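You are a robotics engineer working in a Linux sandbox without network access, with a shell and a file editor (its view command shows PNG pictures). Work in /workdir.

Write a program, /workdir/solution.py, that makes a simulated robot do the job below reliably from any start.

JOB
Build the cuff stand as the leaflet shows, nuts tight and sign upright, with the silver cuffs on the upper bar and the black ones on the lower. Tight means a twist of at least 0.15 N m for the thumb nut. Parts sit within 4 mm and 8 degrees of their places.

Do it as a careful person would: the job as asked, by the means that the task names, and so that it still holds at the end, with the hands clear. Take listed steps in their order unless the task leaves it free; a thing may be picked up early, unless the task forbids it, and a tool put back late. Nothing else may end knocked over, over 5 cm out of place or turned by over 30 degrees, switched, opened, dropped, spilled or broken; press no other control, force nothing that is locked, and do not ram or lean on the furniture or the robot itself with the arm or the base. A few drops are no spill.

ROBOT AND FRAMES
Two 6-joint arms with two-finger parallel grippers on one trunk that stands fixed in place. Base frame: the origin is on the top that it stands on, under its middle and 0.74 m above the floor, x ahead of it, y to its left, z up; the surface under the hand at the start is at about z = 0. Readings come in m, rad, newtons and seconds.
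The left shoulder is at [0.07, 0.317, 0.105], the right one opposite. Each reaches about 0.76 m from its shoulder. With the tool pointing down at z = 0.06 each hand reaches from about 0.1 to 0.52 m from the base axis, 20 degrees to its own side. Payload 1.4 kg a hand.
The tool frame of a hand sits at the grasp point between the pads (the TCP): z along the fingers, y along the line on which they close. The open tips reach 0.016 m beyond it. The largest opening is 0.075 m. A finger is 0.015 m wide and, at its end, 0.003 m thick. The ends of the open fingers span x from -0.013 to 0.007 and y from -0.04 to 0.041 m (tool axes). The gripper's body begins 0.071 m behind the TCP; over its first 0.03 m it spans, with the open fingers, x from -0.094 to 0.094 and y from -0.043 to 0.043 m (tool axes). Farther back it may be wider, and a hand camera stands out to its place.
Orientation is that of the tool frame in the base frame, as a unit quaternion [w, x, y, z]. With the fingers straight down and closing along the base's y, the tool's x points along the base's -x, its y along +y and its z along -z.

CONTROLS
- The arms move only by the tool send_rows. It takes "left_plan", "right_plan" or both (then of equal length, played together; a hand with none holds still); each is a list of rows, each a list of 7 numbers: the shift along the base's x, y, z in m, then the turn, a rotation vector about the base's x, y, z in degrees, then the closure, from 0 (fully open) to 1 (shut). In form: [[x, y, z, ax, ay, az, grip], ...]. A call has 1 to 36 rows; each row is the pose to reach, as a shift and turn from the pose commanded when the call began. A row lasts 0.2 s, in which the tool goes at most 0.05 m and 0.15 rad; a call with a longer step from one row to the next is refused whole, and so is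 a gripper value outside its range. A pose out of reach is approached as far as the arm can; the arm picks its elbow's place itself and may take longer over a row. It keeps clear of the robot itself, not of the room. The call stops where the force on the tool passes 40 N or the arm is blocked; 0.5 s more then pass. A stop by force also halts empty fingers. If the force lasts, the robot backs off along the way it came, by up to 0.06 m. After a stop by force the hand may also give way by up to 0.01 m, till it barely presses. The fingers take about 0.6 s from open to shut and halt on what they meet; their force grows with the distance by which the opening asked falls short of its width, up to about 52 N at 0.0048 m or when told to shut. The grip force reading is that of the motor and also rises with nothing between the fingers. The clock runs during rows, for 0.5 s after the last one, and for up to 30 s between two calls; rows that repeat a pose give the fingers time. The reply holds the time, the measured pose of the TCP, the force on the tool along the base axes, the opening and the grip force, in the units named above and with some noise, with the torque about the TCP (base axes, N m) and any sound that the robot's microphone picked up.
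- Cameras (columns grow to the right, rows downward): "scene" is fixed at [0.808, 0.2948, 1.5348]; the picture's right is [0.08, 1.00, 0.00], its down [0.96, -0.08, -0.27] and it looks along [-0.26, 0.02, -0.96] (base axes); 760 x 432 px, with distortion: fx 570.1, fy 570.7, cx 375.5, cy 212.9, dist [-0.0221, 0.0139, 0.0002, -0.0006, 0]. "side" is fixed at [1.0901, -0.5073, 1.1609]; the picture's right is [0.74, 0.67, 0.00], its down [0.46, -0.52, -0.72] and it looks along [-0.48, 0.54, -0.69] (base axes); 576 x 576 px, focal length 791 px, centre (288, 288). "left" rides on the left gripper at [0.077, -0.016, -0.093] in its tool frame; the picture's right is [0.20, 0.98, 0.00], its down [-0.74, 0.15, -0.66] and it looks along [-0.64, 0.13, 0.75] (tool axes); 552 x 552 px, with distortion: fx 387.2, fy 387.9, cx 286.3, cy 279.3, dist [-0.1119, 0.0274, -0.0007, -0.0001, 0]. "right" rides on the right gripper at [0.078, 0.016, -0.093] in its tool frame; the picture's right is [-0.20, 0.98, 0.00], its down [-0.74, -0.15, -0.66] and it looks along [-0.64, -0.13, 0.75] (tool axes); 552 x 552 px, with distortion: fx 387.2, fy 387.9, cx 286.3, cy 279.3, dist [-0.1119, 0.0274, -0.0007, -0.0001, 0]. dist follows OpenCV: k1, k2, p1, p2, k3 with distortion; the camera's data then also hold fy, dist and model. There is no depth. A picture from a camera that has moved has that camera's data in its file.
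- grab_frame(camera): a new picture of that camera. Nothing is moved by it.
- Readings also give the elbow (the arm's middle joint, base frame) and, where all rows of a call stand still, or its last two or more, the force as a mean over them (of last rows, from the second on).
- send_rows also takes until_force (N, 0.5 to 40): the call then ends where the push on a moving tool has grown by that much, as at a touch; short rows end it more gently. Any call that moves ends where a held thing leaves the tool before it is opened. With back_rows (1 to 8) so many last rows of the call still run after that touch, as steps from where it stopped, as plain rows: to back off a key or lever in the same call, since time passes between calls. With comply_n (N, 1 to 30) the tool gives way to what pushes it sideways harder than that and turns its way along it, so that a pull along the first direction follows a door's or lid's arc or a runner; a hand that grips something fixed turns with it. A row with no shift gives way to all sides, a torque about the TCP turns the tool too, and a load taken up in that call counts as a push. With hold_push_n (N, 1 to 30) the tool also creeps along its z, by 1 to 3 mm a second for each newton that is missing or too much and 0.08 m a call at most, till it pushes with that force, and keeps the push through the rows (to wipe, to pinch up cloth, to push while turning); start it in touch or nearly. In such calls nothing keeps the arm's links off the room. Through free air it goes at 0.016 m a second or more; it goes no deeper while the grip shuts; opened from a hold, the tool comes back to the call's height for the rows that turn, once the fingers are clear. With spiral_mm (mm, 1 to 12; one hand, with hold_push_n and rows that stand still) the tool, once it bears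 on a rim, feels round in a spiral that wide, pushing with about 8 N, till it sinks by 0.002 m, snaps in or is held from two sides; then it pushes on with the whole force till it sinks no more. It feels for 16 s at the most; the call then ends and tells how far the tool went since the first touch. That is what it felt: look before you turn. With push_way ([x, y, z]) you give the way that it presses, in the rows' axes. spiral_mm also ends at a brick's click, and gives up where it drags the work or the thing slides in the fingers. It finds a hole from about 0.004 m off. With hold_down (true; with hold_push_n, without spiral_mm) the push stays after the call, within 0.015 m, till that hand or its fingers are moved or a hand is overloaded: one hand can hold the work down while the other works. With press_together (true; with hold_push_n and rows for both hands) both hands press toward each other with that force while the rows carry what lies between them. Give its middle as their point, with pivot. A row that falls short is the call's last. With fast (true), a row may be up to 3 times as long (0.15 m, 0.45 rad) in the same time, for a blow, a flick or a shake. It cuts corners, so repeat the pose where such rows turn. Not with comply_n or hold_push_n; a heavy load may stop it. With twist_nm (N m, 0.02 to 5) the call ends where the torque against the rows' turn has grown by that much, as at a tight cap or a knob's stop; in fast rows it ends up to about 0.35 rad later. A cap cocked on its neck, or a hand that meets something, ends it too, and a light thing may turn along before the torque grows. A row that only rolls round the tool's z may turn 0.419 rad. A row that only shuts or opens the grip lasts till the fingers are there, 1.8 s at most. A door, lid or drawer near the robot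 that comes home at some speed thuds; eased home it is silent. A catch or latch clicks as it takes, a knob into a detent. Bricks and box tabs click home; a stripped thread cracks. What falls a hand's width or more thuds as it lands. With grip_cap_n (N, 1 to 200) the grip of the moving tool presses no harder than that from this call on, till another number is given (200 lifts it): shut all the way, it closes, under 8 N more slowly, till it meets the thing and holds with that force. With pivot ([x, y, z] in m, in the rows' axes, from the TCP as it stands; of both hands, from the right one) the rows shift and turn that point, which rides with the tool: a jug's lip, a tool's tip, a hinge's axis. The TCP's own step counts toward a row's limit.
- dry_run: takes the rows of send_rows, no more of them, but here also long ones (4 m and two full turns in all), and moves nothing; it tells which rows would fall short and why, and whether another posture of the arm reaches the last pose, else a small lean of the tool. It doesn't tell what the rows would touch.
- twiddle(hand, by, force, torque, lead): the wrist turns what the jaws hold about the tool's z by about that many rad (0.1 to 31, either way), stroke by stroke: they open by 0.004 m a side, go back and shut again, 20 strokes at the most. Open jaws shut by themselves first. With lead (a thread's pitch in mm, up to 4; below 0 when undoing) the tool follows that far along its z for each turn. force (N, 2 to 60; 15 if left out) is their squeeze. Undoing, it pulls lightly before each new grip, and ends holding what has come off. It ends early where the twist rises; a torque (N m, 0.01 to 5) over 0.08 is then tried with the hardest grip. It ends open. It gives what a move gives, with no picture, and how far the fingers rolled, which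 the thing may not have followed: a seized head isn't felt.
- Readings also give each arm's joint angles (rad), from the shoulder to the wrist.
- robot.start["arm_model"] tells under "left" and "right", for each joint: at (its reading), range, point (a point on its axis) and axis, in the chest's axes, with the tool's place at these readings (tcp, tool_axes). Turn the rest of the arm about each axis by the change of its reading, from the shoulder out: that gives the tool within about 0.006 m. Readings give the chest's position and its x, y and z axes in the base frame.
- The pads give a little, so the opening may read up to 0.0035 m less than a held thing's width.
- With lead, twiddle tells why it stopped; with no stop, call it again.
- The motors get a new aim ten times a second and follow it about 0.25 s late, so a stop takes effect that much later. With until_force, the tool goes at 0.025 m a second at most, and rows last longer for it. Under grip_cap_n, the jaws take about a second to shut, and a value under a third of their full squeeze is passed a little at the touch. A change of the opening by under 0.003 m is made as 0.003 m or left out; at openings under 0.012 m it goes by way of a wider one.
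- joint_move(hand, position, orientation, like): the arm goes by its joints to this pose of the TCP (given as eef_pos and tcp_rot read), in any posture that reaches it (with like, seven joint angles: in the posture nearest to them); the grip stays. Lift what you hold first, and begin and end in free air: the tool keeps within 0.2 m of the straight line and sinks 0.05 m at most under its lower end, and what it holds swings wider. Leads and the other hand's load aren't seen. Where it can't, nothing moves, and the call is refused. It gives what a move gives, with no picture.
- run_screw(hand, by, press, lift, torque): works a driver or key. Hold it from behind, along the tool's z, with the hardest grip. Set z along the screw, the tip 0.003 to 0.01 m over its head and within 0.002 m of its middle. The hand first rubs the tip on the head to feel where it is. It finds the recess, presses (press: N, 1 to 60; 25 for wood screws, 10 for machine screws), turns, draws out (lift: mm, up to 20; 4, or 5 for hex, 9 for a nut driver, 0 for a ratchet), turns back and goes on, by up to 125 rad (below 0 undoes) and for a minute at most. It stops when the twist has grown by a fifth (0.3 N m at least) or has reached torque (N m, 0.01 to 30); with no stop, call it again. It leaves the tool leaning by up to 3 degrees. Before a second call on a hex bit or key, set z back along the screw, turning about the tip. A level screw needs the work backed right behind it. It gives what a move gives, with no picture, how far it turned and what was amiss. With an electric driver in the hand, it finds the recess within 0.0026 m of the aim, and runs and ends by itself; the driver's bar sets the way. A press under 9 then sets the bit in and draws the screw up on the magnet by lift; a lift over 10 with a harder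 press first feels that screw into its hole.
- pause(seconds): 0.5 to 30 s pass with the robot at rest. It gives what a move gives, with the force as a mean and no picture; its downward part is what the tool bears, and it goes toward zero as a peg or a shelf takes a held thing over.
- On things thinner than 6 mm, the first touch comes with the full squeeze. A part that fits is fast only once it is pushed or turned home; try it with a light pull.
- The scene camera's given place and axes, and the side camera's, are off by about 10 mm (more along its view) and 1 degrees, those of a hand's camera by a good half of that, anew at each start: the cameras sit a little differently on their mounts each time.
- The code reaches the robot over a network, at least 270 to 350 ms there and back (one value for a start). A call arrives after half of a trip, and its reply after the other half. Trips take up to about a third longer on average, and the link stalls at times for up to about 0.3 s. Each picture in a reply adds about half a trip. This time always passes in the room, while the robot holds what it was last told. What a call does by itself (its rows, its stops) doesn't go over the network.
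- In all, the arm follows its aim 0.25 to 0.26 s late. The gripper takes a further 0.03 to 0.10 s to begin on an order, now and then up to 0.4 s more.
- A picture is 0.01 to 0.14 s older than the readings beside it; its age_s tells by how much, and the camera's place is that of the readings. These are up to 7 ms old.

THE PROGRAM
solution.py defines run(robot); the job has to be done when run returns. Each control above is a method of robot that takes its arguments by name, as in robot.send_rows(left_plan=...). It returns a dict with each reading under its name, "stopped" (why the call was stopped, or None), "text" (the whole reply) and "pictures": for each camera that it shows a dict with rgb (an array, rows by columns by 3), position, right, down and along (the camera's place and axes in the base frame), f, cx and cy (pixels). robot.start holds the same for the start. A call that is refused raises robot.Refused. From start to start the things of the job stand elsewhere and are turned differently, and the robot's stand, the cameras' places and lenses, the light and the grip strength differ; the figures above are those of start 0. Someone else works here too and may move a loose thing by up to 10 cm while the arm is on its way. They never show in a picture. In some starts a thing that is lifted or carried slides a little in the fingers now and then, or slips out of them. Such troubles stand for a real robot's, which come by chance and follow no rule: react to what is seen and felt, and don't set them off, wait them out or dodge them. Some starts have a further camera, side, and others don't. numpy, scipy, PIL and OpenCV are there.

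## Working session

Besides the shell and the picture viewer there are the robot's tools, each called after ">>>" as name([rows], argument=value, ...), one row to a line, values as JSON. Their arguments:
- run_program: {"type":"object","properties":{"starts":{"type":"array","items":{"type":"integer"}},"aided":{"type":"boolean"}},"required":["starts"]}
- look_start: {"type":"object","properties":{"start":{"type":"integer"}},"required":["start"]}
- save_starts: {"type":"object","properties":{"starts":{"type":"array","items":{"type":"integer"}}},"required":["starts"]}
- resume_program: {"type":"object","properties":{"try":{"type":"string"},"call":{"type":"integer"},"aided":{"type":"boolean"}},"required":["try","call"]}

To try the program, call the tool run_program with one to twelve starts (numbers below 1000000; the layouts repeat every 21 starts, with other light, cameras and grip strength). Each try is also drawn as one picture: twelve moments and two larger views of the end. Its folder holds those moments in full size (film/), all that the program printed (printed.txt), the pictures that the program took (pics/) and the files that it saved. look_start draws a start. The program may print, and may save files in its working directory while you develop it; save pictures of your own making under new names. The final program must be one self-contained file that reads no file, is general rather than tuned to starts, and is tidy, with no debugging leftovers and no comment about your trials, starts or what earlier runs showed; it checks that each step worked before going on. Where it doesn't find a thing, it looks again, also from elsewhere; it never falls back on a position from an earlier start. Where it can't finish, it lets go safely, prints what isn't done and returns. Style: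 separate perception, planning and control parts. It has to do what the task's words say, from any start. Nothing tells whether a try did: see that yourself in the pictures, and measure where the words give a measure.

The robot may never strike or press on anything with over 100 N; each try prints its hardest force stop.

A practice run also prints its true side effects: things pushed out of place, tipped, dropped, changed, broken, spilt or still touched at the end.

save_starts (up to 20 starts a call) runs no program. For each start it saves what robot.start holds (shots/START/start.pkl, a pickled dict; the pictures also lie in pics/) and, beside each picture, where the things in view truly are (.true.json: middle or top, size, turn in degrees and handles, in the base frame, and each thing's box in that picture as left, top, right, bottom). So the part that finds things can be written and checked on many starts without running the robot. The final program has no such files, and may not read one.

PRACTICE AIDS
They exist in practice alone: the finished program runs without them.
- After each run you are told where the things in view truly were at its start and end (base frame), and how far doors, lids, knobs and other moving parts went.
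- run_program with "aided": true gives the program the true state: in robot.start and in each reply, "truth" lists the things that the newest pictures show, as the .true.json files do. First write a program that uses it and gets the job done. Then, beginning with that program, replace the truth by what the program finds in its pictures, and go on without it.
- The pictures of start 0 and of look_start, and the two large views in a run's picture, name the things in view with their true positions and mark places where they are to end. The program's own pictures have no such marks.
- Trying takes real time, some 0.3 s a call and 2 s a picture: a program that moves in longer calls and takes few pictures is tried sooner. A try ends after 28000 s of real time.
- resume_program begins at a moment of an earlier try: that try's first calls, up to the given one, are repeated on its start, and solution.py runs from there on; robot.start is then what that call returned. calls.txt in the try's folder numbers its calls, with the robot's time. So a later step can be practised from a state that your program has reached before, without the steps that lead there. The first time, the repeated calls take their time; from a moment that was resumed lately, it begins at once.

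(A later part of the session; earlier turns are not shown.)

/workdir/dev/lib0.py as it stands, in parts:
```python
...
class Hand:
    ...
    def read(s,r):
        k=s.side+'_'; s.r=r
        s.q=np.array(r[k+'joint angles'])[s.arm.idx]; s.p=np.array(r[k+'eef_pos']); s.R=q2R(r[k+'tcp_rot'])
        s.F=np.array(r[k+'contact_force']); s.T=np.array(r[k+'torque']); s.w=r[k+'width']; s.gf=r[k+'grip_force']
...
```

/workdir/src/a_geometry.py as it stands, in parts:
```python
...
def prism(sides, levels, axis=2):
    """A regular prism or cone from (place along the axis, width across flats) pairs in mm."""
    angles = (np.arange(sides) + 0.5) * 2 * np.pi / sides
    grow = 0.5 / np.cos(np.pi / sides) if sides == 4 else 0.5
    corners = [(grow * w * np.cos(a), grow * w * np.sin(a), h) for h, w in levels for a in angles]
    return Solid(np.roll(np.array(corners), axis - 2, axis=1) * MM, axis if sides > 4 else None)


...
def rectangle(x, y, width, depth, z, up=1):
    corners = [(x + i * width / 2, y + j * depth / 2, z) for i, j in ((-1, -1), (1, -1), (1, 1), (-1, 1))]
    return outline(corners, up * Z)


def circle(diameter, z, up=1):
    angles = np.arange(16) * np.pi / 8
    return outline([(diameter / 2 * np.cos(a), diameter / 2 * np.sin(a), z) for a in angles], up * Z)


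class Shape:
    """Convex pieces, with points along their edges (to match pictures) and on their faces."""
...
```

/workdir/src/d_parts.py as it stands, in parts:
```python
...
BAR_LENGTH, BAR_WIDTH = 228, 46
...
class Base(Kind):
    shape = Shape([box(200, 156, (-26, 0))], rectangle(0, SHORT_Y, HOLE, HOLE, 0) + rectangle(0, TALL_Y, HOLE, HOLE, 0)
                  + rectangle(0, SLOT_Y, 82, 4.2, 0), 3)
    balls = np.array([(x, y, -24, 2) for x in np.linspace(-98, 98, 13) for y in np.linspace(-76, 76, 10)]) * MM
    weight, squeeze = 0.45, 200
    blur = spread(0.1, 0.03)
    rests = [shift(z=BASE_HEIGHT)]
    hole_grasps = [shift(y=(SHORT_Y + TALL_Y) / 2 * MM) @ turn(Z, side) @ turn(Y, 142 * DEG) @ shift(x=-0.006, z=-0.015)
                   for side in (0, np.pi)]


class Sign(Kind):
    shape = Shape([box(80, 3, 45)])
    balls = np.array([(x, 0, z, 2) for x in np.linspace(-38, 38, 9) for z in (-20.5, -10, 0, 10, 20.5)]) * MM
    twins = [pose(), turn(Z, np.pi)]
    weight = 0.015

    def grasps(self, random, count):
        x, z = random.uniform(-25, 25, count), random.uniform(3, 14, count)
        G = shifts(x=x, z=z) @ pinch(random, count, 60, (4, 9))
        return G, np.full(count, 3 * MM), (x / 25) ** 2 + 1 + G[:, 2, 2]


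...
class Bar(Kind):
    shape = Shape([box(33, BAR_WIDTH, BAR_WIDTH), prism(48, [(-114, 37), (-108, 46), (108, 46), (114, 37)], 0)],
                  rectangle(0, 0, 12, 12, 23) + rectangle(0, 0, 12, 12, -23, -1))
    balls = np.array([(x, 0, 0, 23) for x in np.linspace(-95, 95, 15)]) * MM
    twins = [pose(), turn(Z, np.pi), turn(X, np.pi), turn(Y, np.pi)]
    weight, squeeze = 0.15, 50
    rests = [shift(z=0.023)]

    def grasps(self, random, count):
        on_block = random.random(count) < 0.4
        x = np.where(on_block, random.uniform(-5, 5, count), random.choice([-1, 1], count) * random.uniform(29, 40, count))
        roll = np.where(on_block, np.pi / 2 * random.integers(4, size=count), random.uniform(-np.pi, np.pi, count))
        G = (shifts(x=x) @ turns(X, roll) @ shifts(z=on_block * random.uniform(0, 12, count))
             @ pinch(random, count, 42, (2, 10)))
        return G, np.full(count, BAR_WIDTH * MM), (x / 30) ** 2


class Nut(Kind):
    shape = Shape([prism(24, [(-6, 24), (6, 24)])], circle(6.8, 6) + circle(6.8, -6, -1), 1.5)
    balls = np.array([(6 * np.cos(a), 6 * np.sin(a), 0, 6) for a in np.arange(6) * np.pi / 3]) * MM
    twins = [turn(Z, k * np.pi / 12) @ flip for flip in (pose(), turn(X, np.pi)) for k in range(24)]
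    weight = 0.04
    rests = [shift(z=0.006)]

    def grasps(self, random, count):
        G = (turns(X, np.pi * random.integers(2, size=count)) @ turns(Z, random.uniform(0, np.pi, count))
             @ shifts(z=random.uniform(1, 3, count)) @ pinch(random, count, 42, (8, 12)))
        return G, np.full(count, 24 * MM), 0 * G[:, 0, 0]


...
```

```bash
cd /workdir; cat src/h_skills.py src/i_job.py dev/drv.py dev/x3.py dev/ov.py dev/p1.py dev/aid.py dev/truth.py dev/use.sh
```

```text
from g_control import *  # dev


# ----------------------------------------------------------------------------------------------
# Control: the skills, each of which looks before it acts and checks afterwards
# ----------------------------------------------------------------------------------------------

class Worker:
    def __init__(self, robot):
        arm = Arm(robot.start['arm_model']['left'], np.array(robot.start['chest position']))
        self.belief = Belief(arm, arm.backward(read_pose(robot.start)))
        self.eyes, self.planner = Eyes(robot, self.belief), Planner(self.belief)
        self.hand = Hand(robot, self.belief)
        self.held = None

    def held_balls(self):
        if self.held:
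            return np.c_[carry(self.held.T, self.held.kind.balls[:, :3]), self.held.kind.balls[:, 3]]

    def travel(self, posture, opening=None):
        if np.isnan(posture).any():
            raise Trouble('a pose is out of reach')
        widest = max(self.belief.opening, opening or 0)
        self.hand.trim *= 0
        self.hand.follow(self.planner.route(self.hand.posture, posture, widest, self.held_balls()), opening=opening)

    def look(self, *bodies):
        """Takes a picture; tells for each body whether it shows where it is believed to be."""
        belief, eyes = self.belief, self.eyes
        eyes.snap()
        if not self.held and belief.opening > 0.03:
            eyes.see_fingers()
        if belief['base'] not in bodies and eyes.share_in_view(belief['base']) > 0.15:
            eyes.see(belief['base'])
        return [eyes.see(body) for body in bodies]

    def look_at(self, body, distance=0.17):
        point = carry(self.belief.where(body), body.kind.shape.corners.mean(0))
        self.travel(self.planner.viewpoint(point, self.hand.posture, self.belief.opening, distance, body, self.held_balls()))
        return self.look(body)[0]

    def take(self, body, grasp):
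        """Grips a part, lifts it a little, and sees how it sits in the fingers."""
        belief, hand = self.belief, self.hand
        self.travel(hand.posture_for(belief.where(body) @ grasp.T @ shift(z=-BACK_OFF)), grasp.opening)
        if not self.look(body)[0]:
            raise Trouble(f'the {body.name} is not where it was')
        hand.settle(belief.where(body) @ grasp.T @ shift(z=-0.02), 1.5 * MM, 1)
        hand.line(belief.where(body) @ grasp.T)
        hand.grip(0, body.kind.squeeze)
        if not -0.005 < belief.opening - grasp.width < 0.002:
            raise Trouble(f'the fingers did not close on the {body.name}')
        self.hold(body, grasp)
        hand.line(shift(z=LIFT) @ hand.wanted)
        self.check_hold()

    def hold(self, body, grasp):
        """The part now rides with the hand; closing has brought it square between the pads."""
        belief = self.belief
        belief.attach(body, belief.hand)
        self.held, belief.load = body, body.kind.weight
        belief.loosen(body, spread(2, 3))
        frame = belief.between(belief.hand, body) @ grasp.T
        belief.observe(frame, pose(), np.linalg.inv(spread((50, 0.4, 50), (1.5, 50, 1.5))))

    def check_hold(self):
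        """Looks how the held part sits, allowing for a slide."""
        self.belief.loosen(self.held, spread(0.5, 0.7))
        if self.look(self.held)[0]:
            return
        self.belief.loosen(self.held, spread(4, 6))
        if not self.eyes.see(self.held):
            raise Trouble(f'the {self.held.name} does not show in the fingers')

    def tool_for(self, T):
        """The tool's pose that puts the held part at T."""
        return T @ inverse(self.held.T)

    def let_go(self, seat=None):
        """Opens the fingers a little and backs them away."""
        belief, hand, body = self.belief, self.hand, self.held
        belief.load = 0.0
        hand.grip(min(belief.opening + LET_GO + 0.002, FULL_OPENING))
        belief.attach(body, seat)
        belief.loosen(body, spread(1, 2))
        self.held = None
        hand.line(hand.wanted @ shift(z=-0.035))

    def set_down(self, way):
        self.travel(self.hand.posture_for(self.tool_for(way[0])))
        self.check_hold()
        self.hand.settle(self.tool_for(shift(z=0.005) @ way[-1]), 1.5 * MM, 1)
        self.hand.line(self.tool_for(shift(z=-0.001) @ way[-1]))
        self.let_go()

    def carry_base(self, plan):
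        belief, hand, base = self.belief, self.hand, self.belief['base']
        self.travel(hand.posture_for(shift(z=0.03) @ base.T @ plan.grasp.T), plan.grasp.opening)
        for _ in range(4):
            if not self.look(base)[0]:
                raise Trouble('the base is not where it was')
            hand.settle(shift(z=0.004) @ base.T @ plan.grasp.T)
            self.look(base)
            hand.line(shift(z=-0.008) @ base.T @ plan.grasp.T)
            sunk = -(hand.T @ inverse(plan.grasp.T) - base.T)[2, 3]
            print('sunk', sunk)  # dev
            hand.grip(0, BASE.squeeze)
            if abs(belief.opening - plan.grasp.width) < 0.003:
                break
            hand.line(shift(z=0.02) @ base.T @ plan.grasp.T, opening=plan.grasp.opening)
        else:
            raise Trouble('the fingertips did not get into the holes of the base')
        belief.attach(base, belief.hand)
        self.held, belief.load = base, BASE.weight
        hand.line(self.tool_for(plan.way[1]))
        hand.line(*map(self.tool_for, plan.way[2:-1]), pace=0.5)
        hand.line(self.tool_for(shift(z=0.001) @ plan.way[-1]))
        belief.load = 0.0
        hand.line(self.tool_for(plan.way[-1]), opening=plan.grasp.opening)
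        self.held = None
        belief.place(base, plan.way[-1], spread((4, 4, 0.3), (0.2, 0.2, 3)))
        hand.line(shift(z=0.04) @ hand.wanted)
        if not self.look(base)[0]:
            raise Trouble('the base is not where it was put')

    def shortfall(self, seat, place):
        """How far the held part is from a place on the seat, in the seat's axes."""
        return (inverse(self.belief.where(seat)) @ self.belief.where(self.held) - place)[:3, 3]

    def insert(self, seat, way):
        """Lowers the held part into or over its seat; the soft wrist lets the chamfers guide it."""
        belief, hand = self.belief, self.hand
        above, near, _, home = way

        def tool(place, lower=0.0):
            return self.tool_for(belief.where(seat) @ shift(z=-lower) @ place)

        self.travel(hand.posture_for(tool(above)))
        for attempt in range(6):
            self.check_hold()
            self.eyes.see(seat)
            hand.settle(tool(near))
            self.check_hold()
            self.eyes.see(seat)
            print('near', self.shortfall(seat, near) * 1000)  # dev
            hand.line(tool(near, 0.011), pace=0.1)
            short = self.shortfall(seat, shift(z=-0.011) @ near)
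            print('entered', short * 1000)  # dev
            if short[2] < 0.003:
                hand.line(tool(home, 0.003), pace=0.2)
                print('home', self.shortfall(seat, home) * 1000)  # dev
                self.check_hold()
                print('home', self.shortfall(seat, home) * 1000)  # dev
                if self.shortfall(seat, home)[2] < 0.002:
                    hand.line(tool(home, 0.001))
                    return
            hand.line(tool(near, -0.004))
        raise Trouble(f'the {self.held.name} does not go in')
from h_skills import *  # dev


# ----------------------------------------------------------------------------------------------
# The job
# ----------------------------------------------------------------------------------------------

class Job(Worker):
    def __init__(self, robot):
        super().__init__(robot)
        self.done = []

    def survey(self):
        belief, hand = self.belief, self.hand
        T = hand.T
        hand.line(shift(max(0.3 - T[0, 3], 0), 0, 0.135 - T[2, 3]) @ T, pace=0.6)
        self.look_at(belief['base'], 0.24)
        waiting = [body for body in belief.things() if body.kind is not BOARD]
        while waiting:
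            body = min(waiting, key=lambda body: apart(belief.where(body), hand.T)[0])
            self.look_at(body, 0.22)
            waiting.remove(body)
            waiting = [other for other in waiting if not (self.eyes.share_in_view(other) > 0.8 and self.eyes.see(other))]

    def place_base(self):
        plan = self.planner.base_move()
        if not plan.grasp:
            raise Trouble('no way to turn the base')
        self.carry_base(plan)

    def fetch(self, step):
        """Takes up a part for the step, in a grasp that serves it; gives the way in the seat's axes."""
        belief, planner = self.belief, self.planner
        for _ in range(4):
            seat = belief.where(belief[step.seat])
            ways = [seat @ step.way @ twin for twin in step.kind.twins]
            loose = [body for body in belief.things() if body.kind is step.kind and body.parent is None]
            plan, body = min(((planner.transfer(step.kind, body.T, ways, planner.room(body)), body) for body in loose),
                             key=lambda pair: pair[0].cost)
            print('direct', plan.cost)  # dev
            if plan.cost > 4 and step.kind.rests:
                detour, other = min(((planner.regrasp(step.kind, body.T, ways, planner.room(body)), body) for body in loose),
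                                    key=lambda pair: pair[0].cost)
                print('detour', detour.cost)  # dev
                if detour.cost + 2 < plan.cost:
                    self.take(other, detour.grasp)
                    self.set_down(detour.way)
                    self.look(other)
                    continue
            if not plan.grasp:
                raise Trouble(f'no way to take the {step.name}')
            self.take(body, plan.grasp)
            return inverse(seat) @ plan.way
        raise Trouble(f'no way to take the {step.name}')

    def fit(self, step):
        belief, seat = self.belief, self.belief[step.seat]
        way = self.fetch(step)
        body = self.held
        self.insert(seat, way)
        self.let_go(seat)
        belief.place(body, step.way[-1], spread(1.5, 2), seat)
        body.name = step.name
        self.look(body)
        print('fitted', motion_between(step.way[-1], body.T) * np.repeat([1000, 57.3], 3))  # dev
"""dev only: runs the job with checkpoints and overlays"""
from aid import *
from i_job import *
import glob,traceback
class Counter:
    def __init__(s,robot,n=0): s.r=robot; s.n=n; s.start=robot.start; s.Refused=robot.Refused; s.truth=[]; s.time=robot.start.get('time',0)
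    def __getattr__(s,name):
        def f(**k):
            s.n+=1; out=getattr(s.r,name)(**k); s.last=name; s.time=out.get('time',s.time)
            if out.get('truth'): s.truth=out['truth']
            return out
        return f
NAMES={v:k for k,v in KINDS.items()}
def save(job,robot,tag):
    job.hand.play([job.hand.target]); b=job.belief; h=job.hand
    idx=lambda x:None if x is None else -1 if x is b.hand else b.bodies.index(x)
    st=dict(tag=tag,n=robot.n,time=h.reply['time'],pos=h.reply['left_eef_pos'],model=robot.start['arm_model'],errors=b.errors,P=b.P,load=b.load,
        bodies=[(x.name,NAMES.get(x.kind),x.T,idx(x.parent)) for x in b.bodies],hand=(h.aim,h.target,h.trim,h.asked_opening,h.squeeze),held=idx(job.held),done=job.done,posture=b.posture)
    pickle.dump(st,open('ck_%04d.pkl'%robot.n,'wb')); print('== CHECKPOINT',tag,'call',robot.n,'t',st['time'],flush=True)
def load(raw):
    t=raw.start['time']
    for f in sorted(glob.glob('/workdir/runs/*/ck_*.pkl'))[::-1]:
        st=pickle.load(open(f,'rb'))
        if abs(st['time']-t)<3 and np.abs(np.subtract(st['pos'],raw.start['left_eef_pos'])).max()<.0006: break
    else: raise SystemExit('no checkpoint for t=%s'%t)
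    print('resumed',f,st['tag']); robot=Counter(raw,st['n']); robot.start=dict(raw.start,arm_model=st['model']); job=Job(robot); b=job.belief; h=job.hand
    for name,k,T,p in st['bodies'][len(b.bodies):]: b.add(name,KINDS.get(k))
    get=lambda i:None if i is None else b.hand if i<0 else b.bodies[i]
    for x,(name,k,T,p) in zip(b.bodies,st['bodies']): x.name,x.T,x.parent=name,T,get(p)
    b.errors,b.P,b.load,b.posture=st['errors'],st['P'],st['load'],st['posture']; h.aim,h.target,h.trim,h.asked_opening,h.squeeze=st['hand']; job.held=get(st['held']); job.done=st['done']
    job.planner.keep_out(b['board'].T,read_pose(raw.start,'right'))
    return robot,job
def overlays(job,robot):
    eyes=job.eyes; b=job.belief; snap=eyes.snap; see=eyes.see; cur={}
    def snap2():
        snap(); cur.update(n=robot.n,items={}); print('    PIC',robot.n)
    def see2(body,*a,**k):
        r=see(body,*a,**k); cur['items'][body]=r
        rec=[(x.name,NAMES[x.kind],b.between(b.camera,x).T,cur['items'].get(x)) for x in b.things()]
        pickle.dump(dict(things=rec,opening=b.opening,camera=b.camera.T,world=b.where(b.camera),truth=robot.truth),open('v_%03d.pkl'%cur['n'],'wb')); return r
    eyes.snap=snap2; eyes.see=see2
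def begin(raw):
    if raw.start.get('time',0)>1: robot,job=load(raw)
    else:
        robot=Counter(raw); job=Job(robot); b=job.belief
        from p1 import layout
        s=int(os.getcwd().split('start')[-1])%21
        for k,T in layout(s):
            flat=T[2,2]>.999 or k in('short','tall')
            b.place(b.add(k,KINDS[k]),T,level_spread(T,(3,3,.3 if flat else 3),(.2,.2,2) if flat else 8))
        job.planner.keep_out(b['board'].T,read_pose(raw.start,'right'))
    overlays(job,robot); return robot,job
def steps(job,robot,todo):
    for name,f in todo:
        if name in job.done: continue
        print('==== STEP',name,flush=True); f(); job.done.append(name); save(job,robot,name)
from drv import *
def run(raw):
    robot,job=begin(raw)
    try: steps(job,robot,[('survey',job.survey),('base',job.place_base)]+[(s.name,lambda s=s:job.fit(s)) for s in LEAFLET[:5]])
    except Trouble: traceback.print_exc(file=sys.stdout)
"""python3 dev/ov.py run cols scale calls... : overlays of the belief on a run's pictures -> dev/m.png"""
from aid import *
from mont import mont
import glob
def rundir(n): return glob.glob('/workdir/runs/%03d_*'%int(n))[0]
def picture(run,n,cam='left'):
    d=rundir(run); fs=sorted(glob.glob(f'{d}/pics/*_{cam}.json')); vs=sorted(glob.glob(f'{d}/v_*.pkl'))
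    ns=[int(l.split()[1]) for l in open(f'{d}/printed.txt') if l.startswith('    PIC')]; f=fs[len(fs)-len(ns)+ns.index(n)]
    j=json.load(open(f)); j['rgb']=cv2.imread(f[:-4]+'png')[:,:,::-1]; return Picture(j)
def view(run,n):
    v=pickle.load(open(f'{rundir(run)}/v_{n:03d}.pkl','rb')); hs=hand_shape(v['opening'])[0]
    v['screens']=lambda i:[(hs,inverse(v['camera']),.0008)]+[(KINDS[k].shape,T,.0007) for j,(_,k,T,_) in enumerate(v['things']) if j!=i and k!='board']
    return v
if __name__=='__main__':
    run,cols,sc=sys.argv[1],int(sys.argv[2]),float(sys.argv[3]); ims=[]
    for n in map(int,sys.argv[4:]):
        v=view(run,n); im=draw(picture(run,n),[(KINDS[k].shape,T,v['screens'](i),{True:(0,255,0),False:(0,0,255),None:(255,200,0)}[None if r is None else bool(r)]) for i,(_,k,T,r) in enumerate(v['things']) if k!='board'],sc)
        cv2.putText(im,str(n),(4,14),0,.5,(0,255,255),1); ims.append(im)
    mont(ims,'/workdir/dev/m.png',cols)
from aid import *
from truth import things,start
def layout(s):
    ts=things(s)
    for k in (s+21,):
        if k<40: ts+=[t for t in things(k) if not any(np.linalg.norm(np.subtract(t['centre'],o['centre']))<.004 and t['name']==o['name'] for o in ts)]
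    L=true_poses(ts); D=dict(L)
    if 'holder' not in D and 'sign' in D: L.append(('holder',D['sign']@shift(z=-.0275)))
    if 'board' not in D and 'sign' in D: L.append(('board',shift(*(D['sign'][:2,3]-[.095,.07]),.009)@turn(Z,np.pi/2)))
    return L
def world(s):
    d=start(1); arm=Arm(d['arm_model']['left'],np.array(d['chest position']))
    b=Belief(arm,np.zeros(6)); b.errors*=0; b.P*=1e-4; pl=Planner(b)
    for k,T in layout(s): b.place(b.add(k,KINDS[k]),T,spread(1,1))
    pl.keep_out(b['board'].T,read_pose(d,'right')); return b,pl
if __name__=='__main__':
  pools={}
  for s in map(int,sys.argv[1:]):
    b,pl=world(s); pl.pools=pools; t0=time.time(); base=b['base']
    o='now %.1f'%pl.stand_strain(base.T); p=pl.base_move()
    if not p.grasp: print(s,o,'NO BASE MOVE'); continue
    W=p.way[-1]; v=W[:3,3]-b.arm.foot
    o+=' base %.1f (%.1f) lift %.0f move %.0f r %.2f rel %.0f %.0fs|'%(p.cost,pl.stand_strain(W),(p.way[1][2,3]-W[2,3])*1000,apart(W,base.T)[0]*1000,np.linalg.norm(v[:2]),wrap(heading(W[:3,1])-heading(v))/DEG,time.time()-t0); base.T=W
    places={'base':W}; done=[]
    for step in LEAFLET:
        way=places[step.seat]@step.way; places[step.name]=way[-1]; ways=[way@t for t in step.kind.twins]
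        c=[(pl.transfer(step.kind,x.T,ways,pl.room(x)).cost,i,x) for i,x in enumerate(b.things()) if x.kind is step.kind and x not in done]
        if not c: continue
        cost,_,body=min(c); o+=' %s %.1f'%(body.name,cost)
        if cost>4 and step.kind.rests: o+='/%.1f'%pl.regrasp(step.kind,body.T,ways,pl.room(body)).cost
        body.T=way[-1]; done.append(body)
        if step.kind is NUT: st=pl.nut_stroke(body); o+='[%d@%.0f]'%(6*len(st)-6,180-lean(st[0])/DEG)
    print(s,o,'%.0fs'%(time.time()-t0),flush=True)
"""dev only: truth adapter and recorder"""
import sys,pickle,time,json,os; sys.path[:0]=['/workdir/src','/workdir/dev']
from g_control import *
np.set_printoptions(precision=2,suppress=True,linewidth=200)
K=np.repeat([1000,57.3],3)
def draw(pic,items,sc=1):
    im=cv2.resize(pic.rgb[:,:,::-1].astype(np.uint8),None,fx=sc,fy=sc,interpolation=cv2.INTER_CUBIC)
    for sh,T,scr,col in items:
        for u in Sight(pic,sh,T,scr).pixels: cv2.circle(im,np.int32(((u+.5)*sc-.5)*16),10,col,-1,cv2.LINE_AA,4)
    return im
KINDS=dict(board=BOARD,holder=HOLDER,base=BASE,sign=SIGN,short=SHORT_POST,tall=TALL_POST,bar=BAR,nut=NUT,silver=SILVER_CUFF,black=BLACK_CUFF)
def true_poses(things):
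    """list of (key, pose) from a truth list; tilts are guessed from the nearest board edge"""
    out=[]; B=[t for t in things if t['name']=='green work board']
    for t in things:
        c=np.array(t['centre']); Rz=turn(Z,t['yaw']*DEG); n=t['name']; T=pose(c)@Rz
        if n=='green work board': out.append(('board',pose([*c[:2],.009])@Rz))
        elif n=='stand base': out.append(('base',T@shift(z=.013)))
        elif n=='sign holder': out.append(('holder',T@shift(z=-.007)))
        elif n=='cream sign': out.append(('sign',T@shift(z=-.0005)))
        elif n.endswith('post'):
            L=t['size'][2]; R=turn(X,-np.pi/2) if t['tilt']>45 else pose()
            out.append((n.split()[0],pose(c)@R@shift(z=.02-L/2)))
        elif n in('velvet bar','thumb nut','silver cuff','black polish cuff'):
            key={'velvet bar':'bar','thumb nut':'nut','silver cuff':'silver','black polish cuff':'black'}[n]
            if 3<t['tilt']<60 and B:
                off=c[:2]-B[0]['centre'][:2]; out_dir=np.sign(off[0])*X if .17-abs(off[0])<.42-abs(off[1]) else np.sign(off[1])*Y
                T=pose(c)@turn(np.cross(Z,out_dir),t['tilt']*DEG)@Rz
            if key in('silver','black'): T=T@shift(z=-.0015)
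            out.append((key,T))
    return out
import json,glob,pickle,sys
import numpy as np
def things(s):
    out=[]
    for f in sorted(glob.glob(f'/workdir/shots/{s}/pics/*.true.json')):
        for t in json.load(open(f))['things']:
            if not any(o['name']==t['name'] and o['centre']==t['centre'] for o in out): out.append(t)
    return out
def start(s): return pickle.load(open(f'/workdir/shots/{s}/start.pkl','rb'))
if __name__=='__main__':
    for s in map(int,sys.argv[1:]):
        d=start(s)
        print('==',s,d['left_eef_pos'],d['right_eef_pos'],list(d['pictures']), d['pictures']['scene']['position'])
        for t in sorted(things(s),key=lambda t:t['name']):
            print('  ',t['name'],{k:v for k,v in t.items() if k not in('name','box')})
#!/bin/bash
# make solution.py a stub that runs a dev script
echo "import sys; sys.path[:0]=['/workdir/src','/workdir/dev']
from $1 import run" > /workdir/solution.py
```

```bash
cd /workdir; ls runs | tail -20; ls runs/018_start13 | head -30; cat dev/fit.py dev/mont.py
```

```text
002_start1
004_start0
005_start0
006_start0
007_start12
007_start19
007_start3
008_start0
009_start1
010_start1
011_start1
012_start1
013_start1
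014_start1
015_start1
016_start1
017_start13
018_start13
calls.txt
ck_0026.pkl
ck_0042.pkl
ck_0065.pkl
film
film.png
pics
printed.txt
solution.py
v_003.pkl
v_005.pkl
v_007.pkl
v_009.pkl
v_011.pkl
v_013.pkl
v_015.pkl
v_017.pkl
v_019.pkl
v_021.pkl
v_023.pkl
v_025.pkl
v_028.pkl
v_033.pkl
v_041.pkl
v_044.pkl
v_050.pkl
v_052.pkl
v_057.pkl
v_060.pkl
v_064.pkl
from ov import *
from scipy.spatial import cKDTree
def fit_dims(make,p0,views,iters=4,cov=spread(2,2)):
    p=dict(p0); keys=list(p)
    for it in range(iters):
        S=make(**p); H=np.eye(len(keys))/3.**2; g=np.zeros(len(keys)); D=[]
        for k in keys:
            for eps in (0.01,-0.01):
                S2=make(**{**p,k:p[k]+eps})
                d,i=cKDTree(np.c_[S2.points,np.abs(S2.tangents)*1e-3]).query(np.c_[S.points,np.abs(S.tangents)*1e-3])
                dd=(S2.points[i]-S.points)/eps; dd[d>1e-4]=0
                if (d>1e-4).mean()<0.02: break
            D.append(dd)
        D=np.stack(D,2); tree=cKDTree(S.points); sh=[]
        for v in views:
            pic,T,scr,T0=v
            m=refine_edges(pic,S,T,T0,cov,scr); v[1]=m.T; sh.append(m.share)
            s=Sight(pic,S,m.T,scr)
            if len(s.points)<8: continue
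            reach=4 if it<iters-2 else 2
            off,cl=pic.edges_across(s.pixels,s.normals,reach)
            G=np.einsum('ni,nij->nj',s.normals,s.gains); Dp=np.einsum('ni,nik->nk',G[:,:3],D[tree.query(s.points)[1]])
            w=cl*s.weights/(1+(off/(0.5*reach))**2)**2
            A=np.linalg.inv((G.T*w)@G+np.linalg.inv(cov)); B=(G.T*w)@Dp
            H+=(Dp.T*w)@Dp-B.T@A@B; g+=Dp.T@(w*off)-B.T@A@(G.T@(w*off))
        for k,x in zip(keys,np.linalg.solve(H,g)): p[k]+=x
        print({k:round(float(v),2) for k,v in p.items()},'share',np.round(np.mean(sh),3))
    return p
def views(run,kind,calls=None,near=.3):
    V=[]
    for f in sorted(glob.glob(rundir(run)+'/v_*.pkl')):
        n=int(f[-7:-4])
        if calls and n not in calls: continue
        v=view(run,n); pic=None
        for i,(_,k,T,r) in enumerate(v['things']):
            if k==kind and r and np.linalg.norm(T[:3,3])<near: pic=pic or picture(run,n); V.append([pic,T,v['screens'](i),T])
    return V
def crops(V,S,sc=3,cols=3,size=560):
    ims=[]
    for pic,T,scr,_ in V:
        im=draw(pic,[(S,T,scr,(0,255,0))],sc); u=Sight(pic,S,T,scr).pixels; c=np.int32(np.clip((u.min(0)+u.max(0))/2*sc-size/2,0,552*sc-size)); ims.append(im[c[1]:c[1]+size,c[0]:c[0]+size])
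    mont(ims,'/workdir/dev/m.png',cols)
import cv2,sys,glob,numpy as np,os
def mont(files,out,cols=3,scale=1.0,rot=False):
    ims=[]
    for f in files:
        im=cv2.imread(f) if isinstance(f,str) else f
        if rot: im=im[::-1,::-1].copy()
        im=cv2.resize(im,None,fx=scale,fy=scale,interpolation=cv2.INTER_CUBIC if scale>1 else cv2.INTER_AREA)
        if isinstance(f,str): cv2.putText(im,os.path.basename(f)[:-4],(4,14),0,0.5,(0,255,255),1)
        ims.append(im)
    H=max(i.shape[0] for i in ims);W=max(i.shape[1] for i in ims)
    rows=(len(ims)+cols-1)//cols
    M=np.zeros((rows*H,cols*W,3),np.uint8)
    for k,im in enumerate(ims): M[k//cols*H:k//cols*H+im.shape[0],k%cols*W:k%cols*W+im.shape[1]]=im
    cv2.imwrite(out,M)
if __name__=='__main__':
    cols=int(sys.argv[1]);sc=float(sys.argv[2]);mont(sys.argv[3:],'/workdir/dev/m.png',abs(cols),sc,cols<0)
```

View /workdir/start0/pics/000_scene.png

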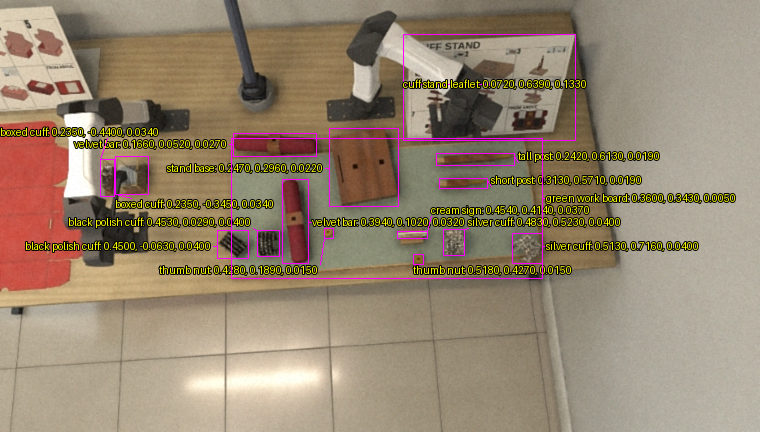

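View /workdir/start0/pics/000_side.png

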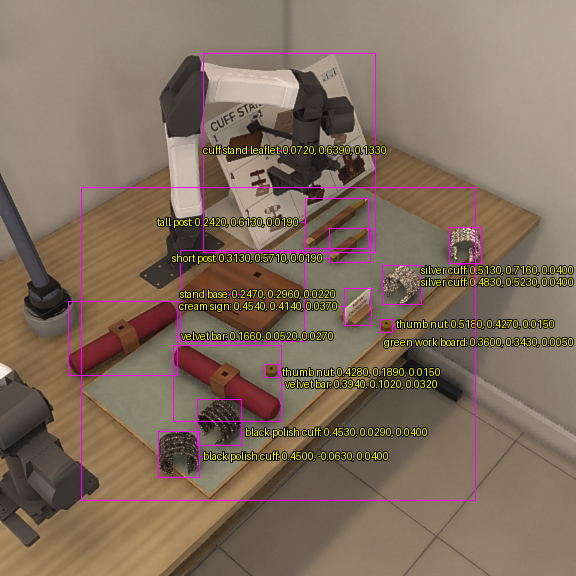

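```bash
cd /workdir; python3 - <<'E'
import re
p='src/d_parts.py'; s=open(p).read()
s=s.replace("shape = Shape([box(80, 3, 45)])","shape = Shape([box(80, 3, 45.3, 0.9)])")
s=s.replace("""Shape([box(33, BAR_WIDTH, BAR_WIDTH), prism(48, [(-114, 37), (-108, 46), (108, 46), (114, 37)], 0)],
                  rectangle(0, 0, 12, 12, 23) + rectangle(0, 0, 12, 12, -23, -1))""","""Shape([box(34, BAR_WIDTH, BAR_WIDTH, 1.3), prism(48, [(-114, 33), (-106.2, 45), (106.2, 45), (114, 33)], 0)],
                  rectangle(0, 0, 11.3, 11.3, 23) + rectangle(0, 0, 11.3, 11.3, -23, -1))""")
s=s.replace("Shape([prism(24, [(-6, 24), (6, 24)])], circle(6.8, 6) + circle(6.8, -6, -1), 1.5)","Shape([prism(24, [(-6.1, 23.7), (6.1, 23.7)])], circle(6.55, 6.1) + circle(6.55, -6.1, -1), 1.5)")
s=s.replace("weight, squeeze = 0.45, 200","weight, squeeze = 0.75, 200")
open(p,'w').write(s)
E
grep -n "PIC\|entered\|near\|home\|STEP\|CHECK" runs/018_start13/printed.txt | tail -70; sed -n '/STEP short/,$p' runs/018_start13/printed.txt | cut -c1-220 | head -60
```

```text
1:==== STEP survey
4:    PIC 3
8:    PIC 5
12:    PIC 7
16:    PIC 9
20:    PIC 11
26:    PIC 13
30:    PIC 15
34:    PIC 17
39:    PIC 19
43:    PIC 21
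48:    PIC 23
52:    PIC 25
56:== CHECKPOINT survey call 26 t 49.0
57:==== STEP base
59:    PIC 28
66:    PIC 33
77:    PIC 41
81:== CHECKPOINT base call 42 t 95.1
82:==== STEP sign
85:    PIC 44
92:    PIC 50
95:    PIC 52
103:    PIC 57
107:near [ 1.12 -0.88  0.06]
109:entered [-0.74  0.05  1.02]
111:home [-0.3   0.2   0.37]
112:    PIC 60
115:home [ 0.49 -0.    0.52]
119:    PIC 64
124:== CHECKPOINT sign call 65 t 136.1
125:==== STEP short post
129:    PIC 67
137:    PIC 73
140:    PIC 75
146:    PIC 80
151:    PIC 82
159:    PIC 88
163:    PIC 90
169:    PIC 93
173:near [-0.36 -0.99  0.11]
175:entered [0.78 3.99 5.67]
177:    PIC 96
185:    PIC 101
189:near [ 0.11 -1.64  1.3 ]
191:entered [-0.67  1.89  6.83]
193:    PIC 104
200:    PIC 108
204:near [-0.29 -0.17  0.35]
206:entered [0.04 4.1  5.97]
208:    PIC 111
213:    PIC 113
217:near [ 0.96 -1.19 -0.08]
219:entered [0.56 4.19 5.71]
221:    PIC 116
227:    PIC 119
231:near [ 0.75 -0.85 -0.16]
233:entered [1.63 5.34 6.42]
235:    PIC 122
240:    PIC 124
244:near [-0.32 -1.12 -0.02]
246:entered [2.47 4.27 6.13]
253:    print('==== STEP',name,flush=True); f(); job.done.append(name); save(job,robot,name)
==== STEP short post
direct inf
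detour 2.029924861789759
     > 20 rows t 143.5 trail [ 0.1 -0.7  1.5] [-0.  -0.4  0.3 -0.2 -0.3 -0.2] F [-6.7, -6.8, -2.8] T [0.02, -0.08, -0.06] w 0.0403 0.0
    PIC 67
      see fingers None share 0.93 n 107 off [-0.1 -0.   0.1  0.  -0.   0. ] 
      see short True share 0.71 n 408 off [-2.7 -0.   1.5  0.2 -0.4  0.3] sd [1.1 0.6 1.1 0.3 0.3 0.3]
     > 4 rows t 146.3 trail [ 1.  -0.9  1.7] [ 0.1 -0.1 -0.2  0.3 -0.3  0.2] F [-4.5, -5.0, -0.2] T [-0.03, -0.07, -0.04] w 0.0403 0.2
     > 2 rows t 147.7 trail [ 0.  -0.1  1.1] [ 0.   0.1 -0.3  0.4  0.1  0.2] F [-3.0, -3.3, -0.7] T [-0.03, -0.01, -0.01] w 0.0403 0.1
     > 4 rows t 149.3 trail [-0.1 -0.6  1. ] [ 0.1 -0.1 -0.1  0.3  0.1  0.2] F [-0.7, -1.2, 1.8] T [-0.07, 0.0, 0.03] w 0.0403 0.1
     > 2 rows t 151.2 trail [-1.   0.1  0. ] [-0.1 -0.1  0.1  0.   0.1 -0.1] F [-2.6, -2.9, 1.1] T [0.02, 0.03, 0.03] w 0.0192 45.0
     > 5 rows t 153.1 trail [ 0.7  1.3 -2. ] [-0.   0.6 -0.5  0.1  0.1 -0. ] F [4.1, 4.2, -2.1] T [0.03, -0.03, -0.01] w 0.0192 45.0
    PIC 73
      see short True share 0.71 n 218 off [-0.6 -0.5  1.5  0.2  0.6  0. ] sd [0.8 2.1 2.2 3.1 1.5 1.5]
     > 32 rows t 161.4 trail [-0.5 -0.3 -0.2] [ 0.1 -0.1  0.1 -0.1  0.   0.3] F [-0.3, 0.1, 0.6] T [0.08, -0.03, 0.04] w 0.0192 44.7
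    PIC 75
      see short True share 0.69 n 216 off [-0.1  0.2  0.1  0.2 -0.1 -0. ] sd [0.5 0.6 0.6 0.8 0.7 0.8]
     > 4 rows t 164.3 trail [0.2 0.8 0.7] [-0.2  0.  -0.2  0.2 -0.  -0.1] F [-0.7, -1.0, 2.3] T [0.09, 0.03, 0.03] w 0.0192 45.2
     > 3 rows t 165.8 trail [ 0.5 -0.   1.2] [ 0.   0.1 -0.4  0.4  0.   0.2] F [0.0, 0.2, 0.4] T [0.07, -0.01, 0.02] w 0.0192 45.9
     > 2 rows t 167.1 trail [ 0.2 -0.7  1.3] [ 0.2  0.1 -0.4  0.4  0.   0.2] F [-1.2, 1.1, 0.8] T [-0.01, 0.01, -0.02] w 0.0302 0.1
     > 5 rows t 168.9 trail [ 1.2 -1.4  0.6] [ 0.2  0.4 -0.5  0.2 -0.1  0.5] F [0.4, -1.1, -2.3] T [-0.02, -0.05, 0.03] w 0.0302 0.0
    PIC 80
      see fingers None share 0.95 n 107 off [ 0.2 -0.  -0.  -0.  -0.   0. ] 
      see short True share 0.71 n 389 off [-1.6  1.7 -1.   0.4  1.6 -0. ] sd [1.4 1.1 1.2 2.  2.  2.1]
direct 1.2217833237151903
     > 19 rows t 175.2 trail [-0.3 -0.4  1.5] [ 0.2 -0.1 -0.1  0.3  0.2  0.4] F [-0.7, 2.2, -0.1] T [0.03, 0.02, 0.05] w 0.0403 0.1
    PIC 82
      see fingers None share 0.98 n 107 off [ 0.   0.   0.1 -0.   0.   0. ] 
      see short True share 0.69 n 389 off [-0.2 -1.  -1.6 -0.5  0.   0.4] sd [1.  1.1 1.2 0.4 0.2 0.5]
     > 4 rows t 177.9 trail [-1.5 -1.7 -0.1] [ 0.2  0.2 -0.4  0.4 -0.5  0.7] F [-1.5, 0.3, 2.5] T [0.0, 0.08, 0.07] w 0.0403 0.0
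     > 2 rows t 179.2 trail [-0.4  0.7 -1.1] [-0.1  0.   0.2 -0.2 -0.2 -0.1] F [0.6, -3.7, -1.8] T [0.01, 0.06, 0.07] w 0.0403 0.1
     > 4 rows t 180.9 trail [ 0.3 -1.3 -0.5] [ 0.   0.  -0.2 -0.1 -0.3 -0.1] F [-1.1, -0.1, 2.3] T [-0.03, 0.06, 0.06] w 0.0403 0.0
     > 2 rows t 182.8 trail [ 1.1 -1.3 -0.4] [-0.   0.3 -0.4  0.  -0.  -0.2] F [0.9, -2.8, 3.5] T [-0.6, 0.22, 0.04] w 0.0192 45.0
     > 5 rows t 184.7 trail [-0.3  0.4 -0.7] [ 0.  -0.2  0.4 -0.3 -0.  -0.3] F [-0.6, 0.2, -3.5] T [-0.06, -0.07, -0.04] w 0.0192 45.1
    PIC 88
      see base True share 0.98 n 84 off [ 1.1 -0.1  0.2  0.1 -0.1 -0.1] sd [1.2 0.9 1.1 0.2 0.3 0.2]
      see short True share 0.68 n 217 off [-0.3  0.3 -1.4 -0.8 -0.3 -0.3] sd [1.2 2.1 2.1 3.1 1.4 1.5]
     > 31 rows t 193.4 trail [ 2.4 -0.5  2.8] [ 0.2  0.3 -0.7  0.2  0.4  0. ] F [0.0, -0.2, 0.6] T [0.07, -0.03, 0.0] w 0.0192 45.1
    PIC 90
      see base True share 0.96 n 104 off [-0.2  0.3 -1.3 -0.1 -0.1  0.1] sd [1.  0.7 0.6 0.2 0.2 0.2]
      see short True share 0.73 n 214 off [ 0.1 -0.5  0.1  1.5  0.3  0.2] sd [0.5 0.6 0.5 1.1 0.7 0.9]
      see base True share 0.96 n 104 off [-0.1  0.4 -0.2  0.  -0.  -0. ] sd [0.2 0.3 0.1 0.1 0.1 0.1]
     > 3 rows t 196.5 trail [ 0.5 -0.3  1.3] [ 0.4  0.4 -0.4  0.6  0.8  0.6] F [0.0, -0.6, 2.6] T [0.02, 0.04, 0.04] w 0.0192 44.7
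     > 2 rows t 197.8 trail [ 0.2 -0.3  0.2] [ 0.1  0.3 -0.3  0.5  0.2  0.5] F [2.5, -2.8, 1.3] T [0.06, 0.02, 0.06] w 0.0192 44.7
    PIC 93
      see base True share 0.95 n 117 off [ 0.   0.1 -0.2  0.  -0.   0. ] sd [0.8 0.6 0.5 0.1 0.2 0.1]
      see short True share 0.77 n 154 off [ 0.1 -0.6  0.   0.2  0.1 -0.1] sd [0.5 0.6 0.5 0.9 0.7 0.9]
      see base True share 0.95 n 117 off [ 0.   0.1 -0.1  0.   0.   0. ] sd [0.1 0.3 0.1 0.1 0.  0.1]
near [-0.36 -0.99  0.11]
     > 5 rows t 201.3 trail [1.3 2.1 5.9] [ 0.2 -0.3 -0.5  0.1  1.3 -0.1] F [0.1, -2.9, 10.1] T [-0.27, 0.2, -0.04] w 0.0192 44.6
entered [0.78 3.99 5.67]
     > 3 rows t 202.8 trail [ 0.6  0.3 -1.7] [-0.   0.1  0.4 -0.6  0.1 -0.1] F [0.4, -0.7, -3.5] T [0.08, -0.08, 0.02] w 0.0192 44.5
    PIC 96
      see base True share 0.95 n 110 off [ 0.1 -0.1 -0.2 -0.1 -0.1  0. ] sd [0.8 0.6 0.5 0.1 0.2 0.1]
      see short True share 0.73 n 153 off [-0.7 -2.1  0.8 -0.1  1.3  0.1] sd [0.5 0.6 0.5 0.9 0.7 0.8]
      see base True share 0.96 n 113 off [-0.   0.1 -0.  -0.  -0.  -0. ] sd [0.1 0.2 0.1 0.1 0.  0.1]
     > 3 rows t 205.8 trail [ 0.2  0.8 -1.2] [-0.4 -0.1  0.3 -0.6 -0.5 -0.7] F [4.2, -3.9, 1.5] T [0.07, -0.01, 0.03] w 0.0192 44.9
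     > 2 rows t 207.1 trail [ 0.5 -0.5 -1.5] [-0.1 -0.1  0.3 -0.6 -0.5 -0.5] F [1.2, 1.5, -0.8] T [0.01, -0.02, 0.0] w 0.0192 45.0
     > 2 rows t 208.4 trail [-0.2 -1.3 -1.4] [ 0.2  0.1  0.2  0.  -0.2  0.4] F [-0.5, 1.0, -2.2] T [-0.07, 0.04, -0.08] w 0.0192 45.2
     > 2 rows t 209.7 trail [-0.1 -0.8  0.9] [ 0.1 -0.2 -0.   0.2 -0.1  0.4] F [-1.9, 0.8, -3.2] T [-0.04, -0.07, 0.0] w 0.0192 44.9
```

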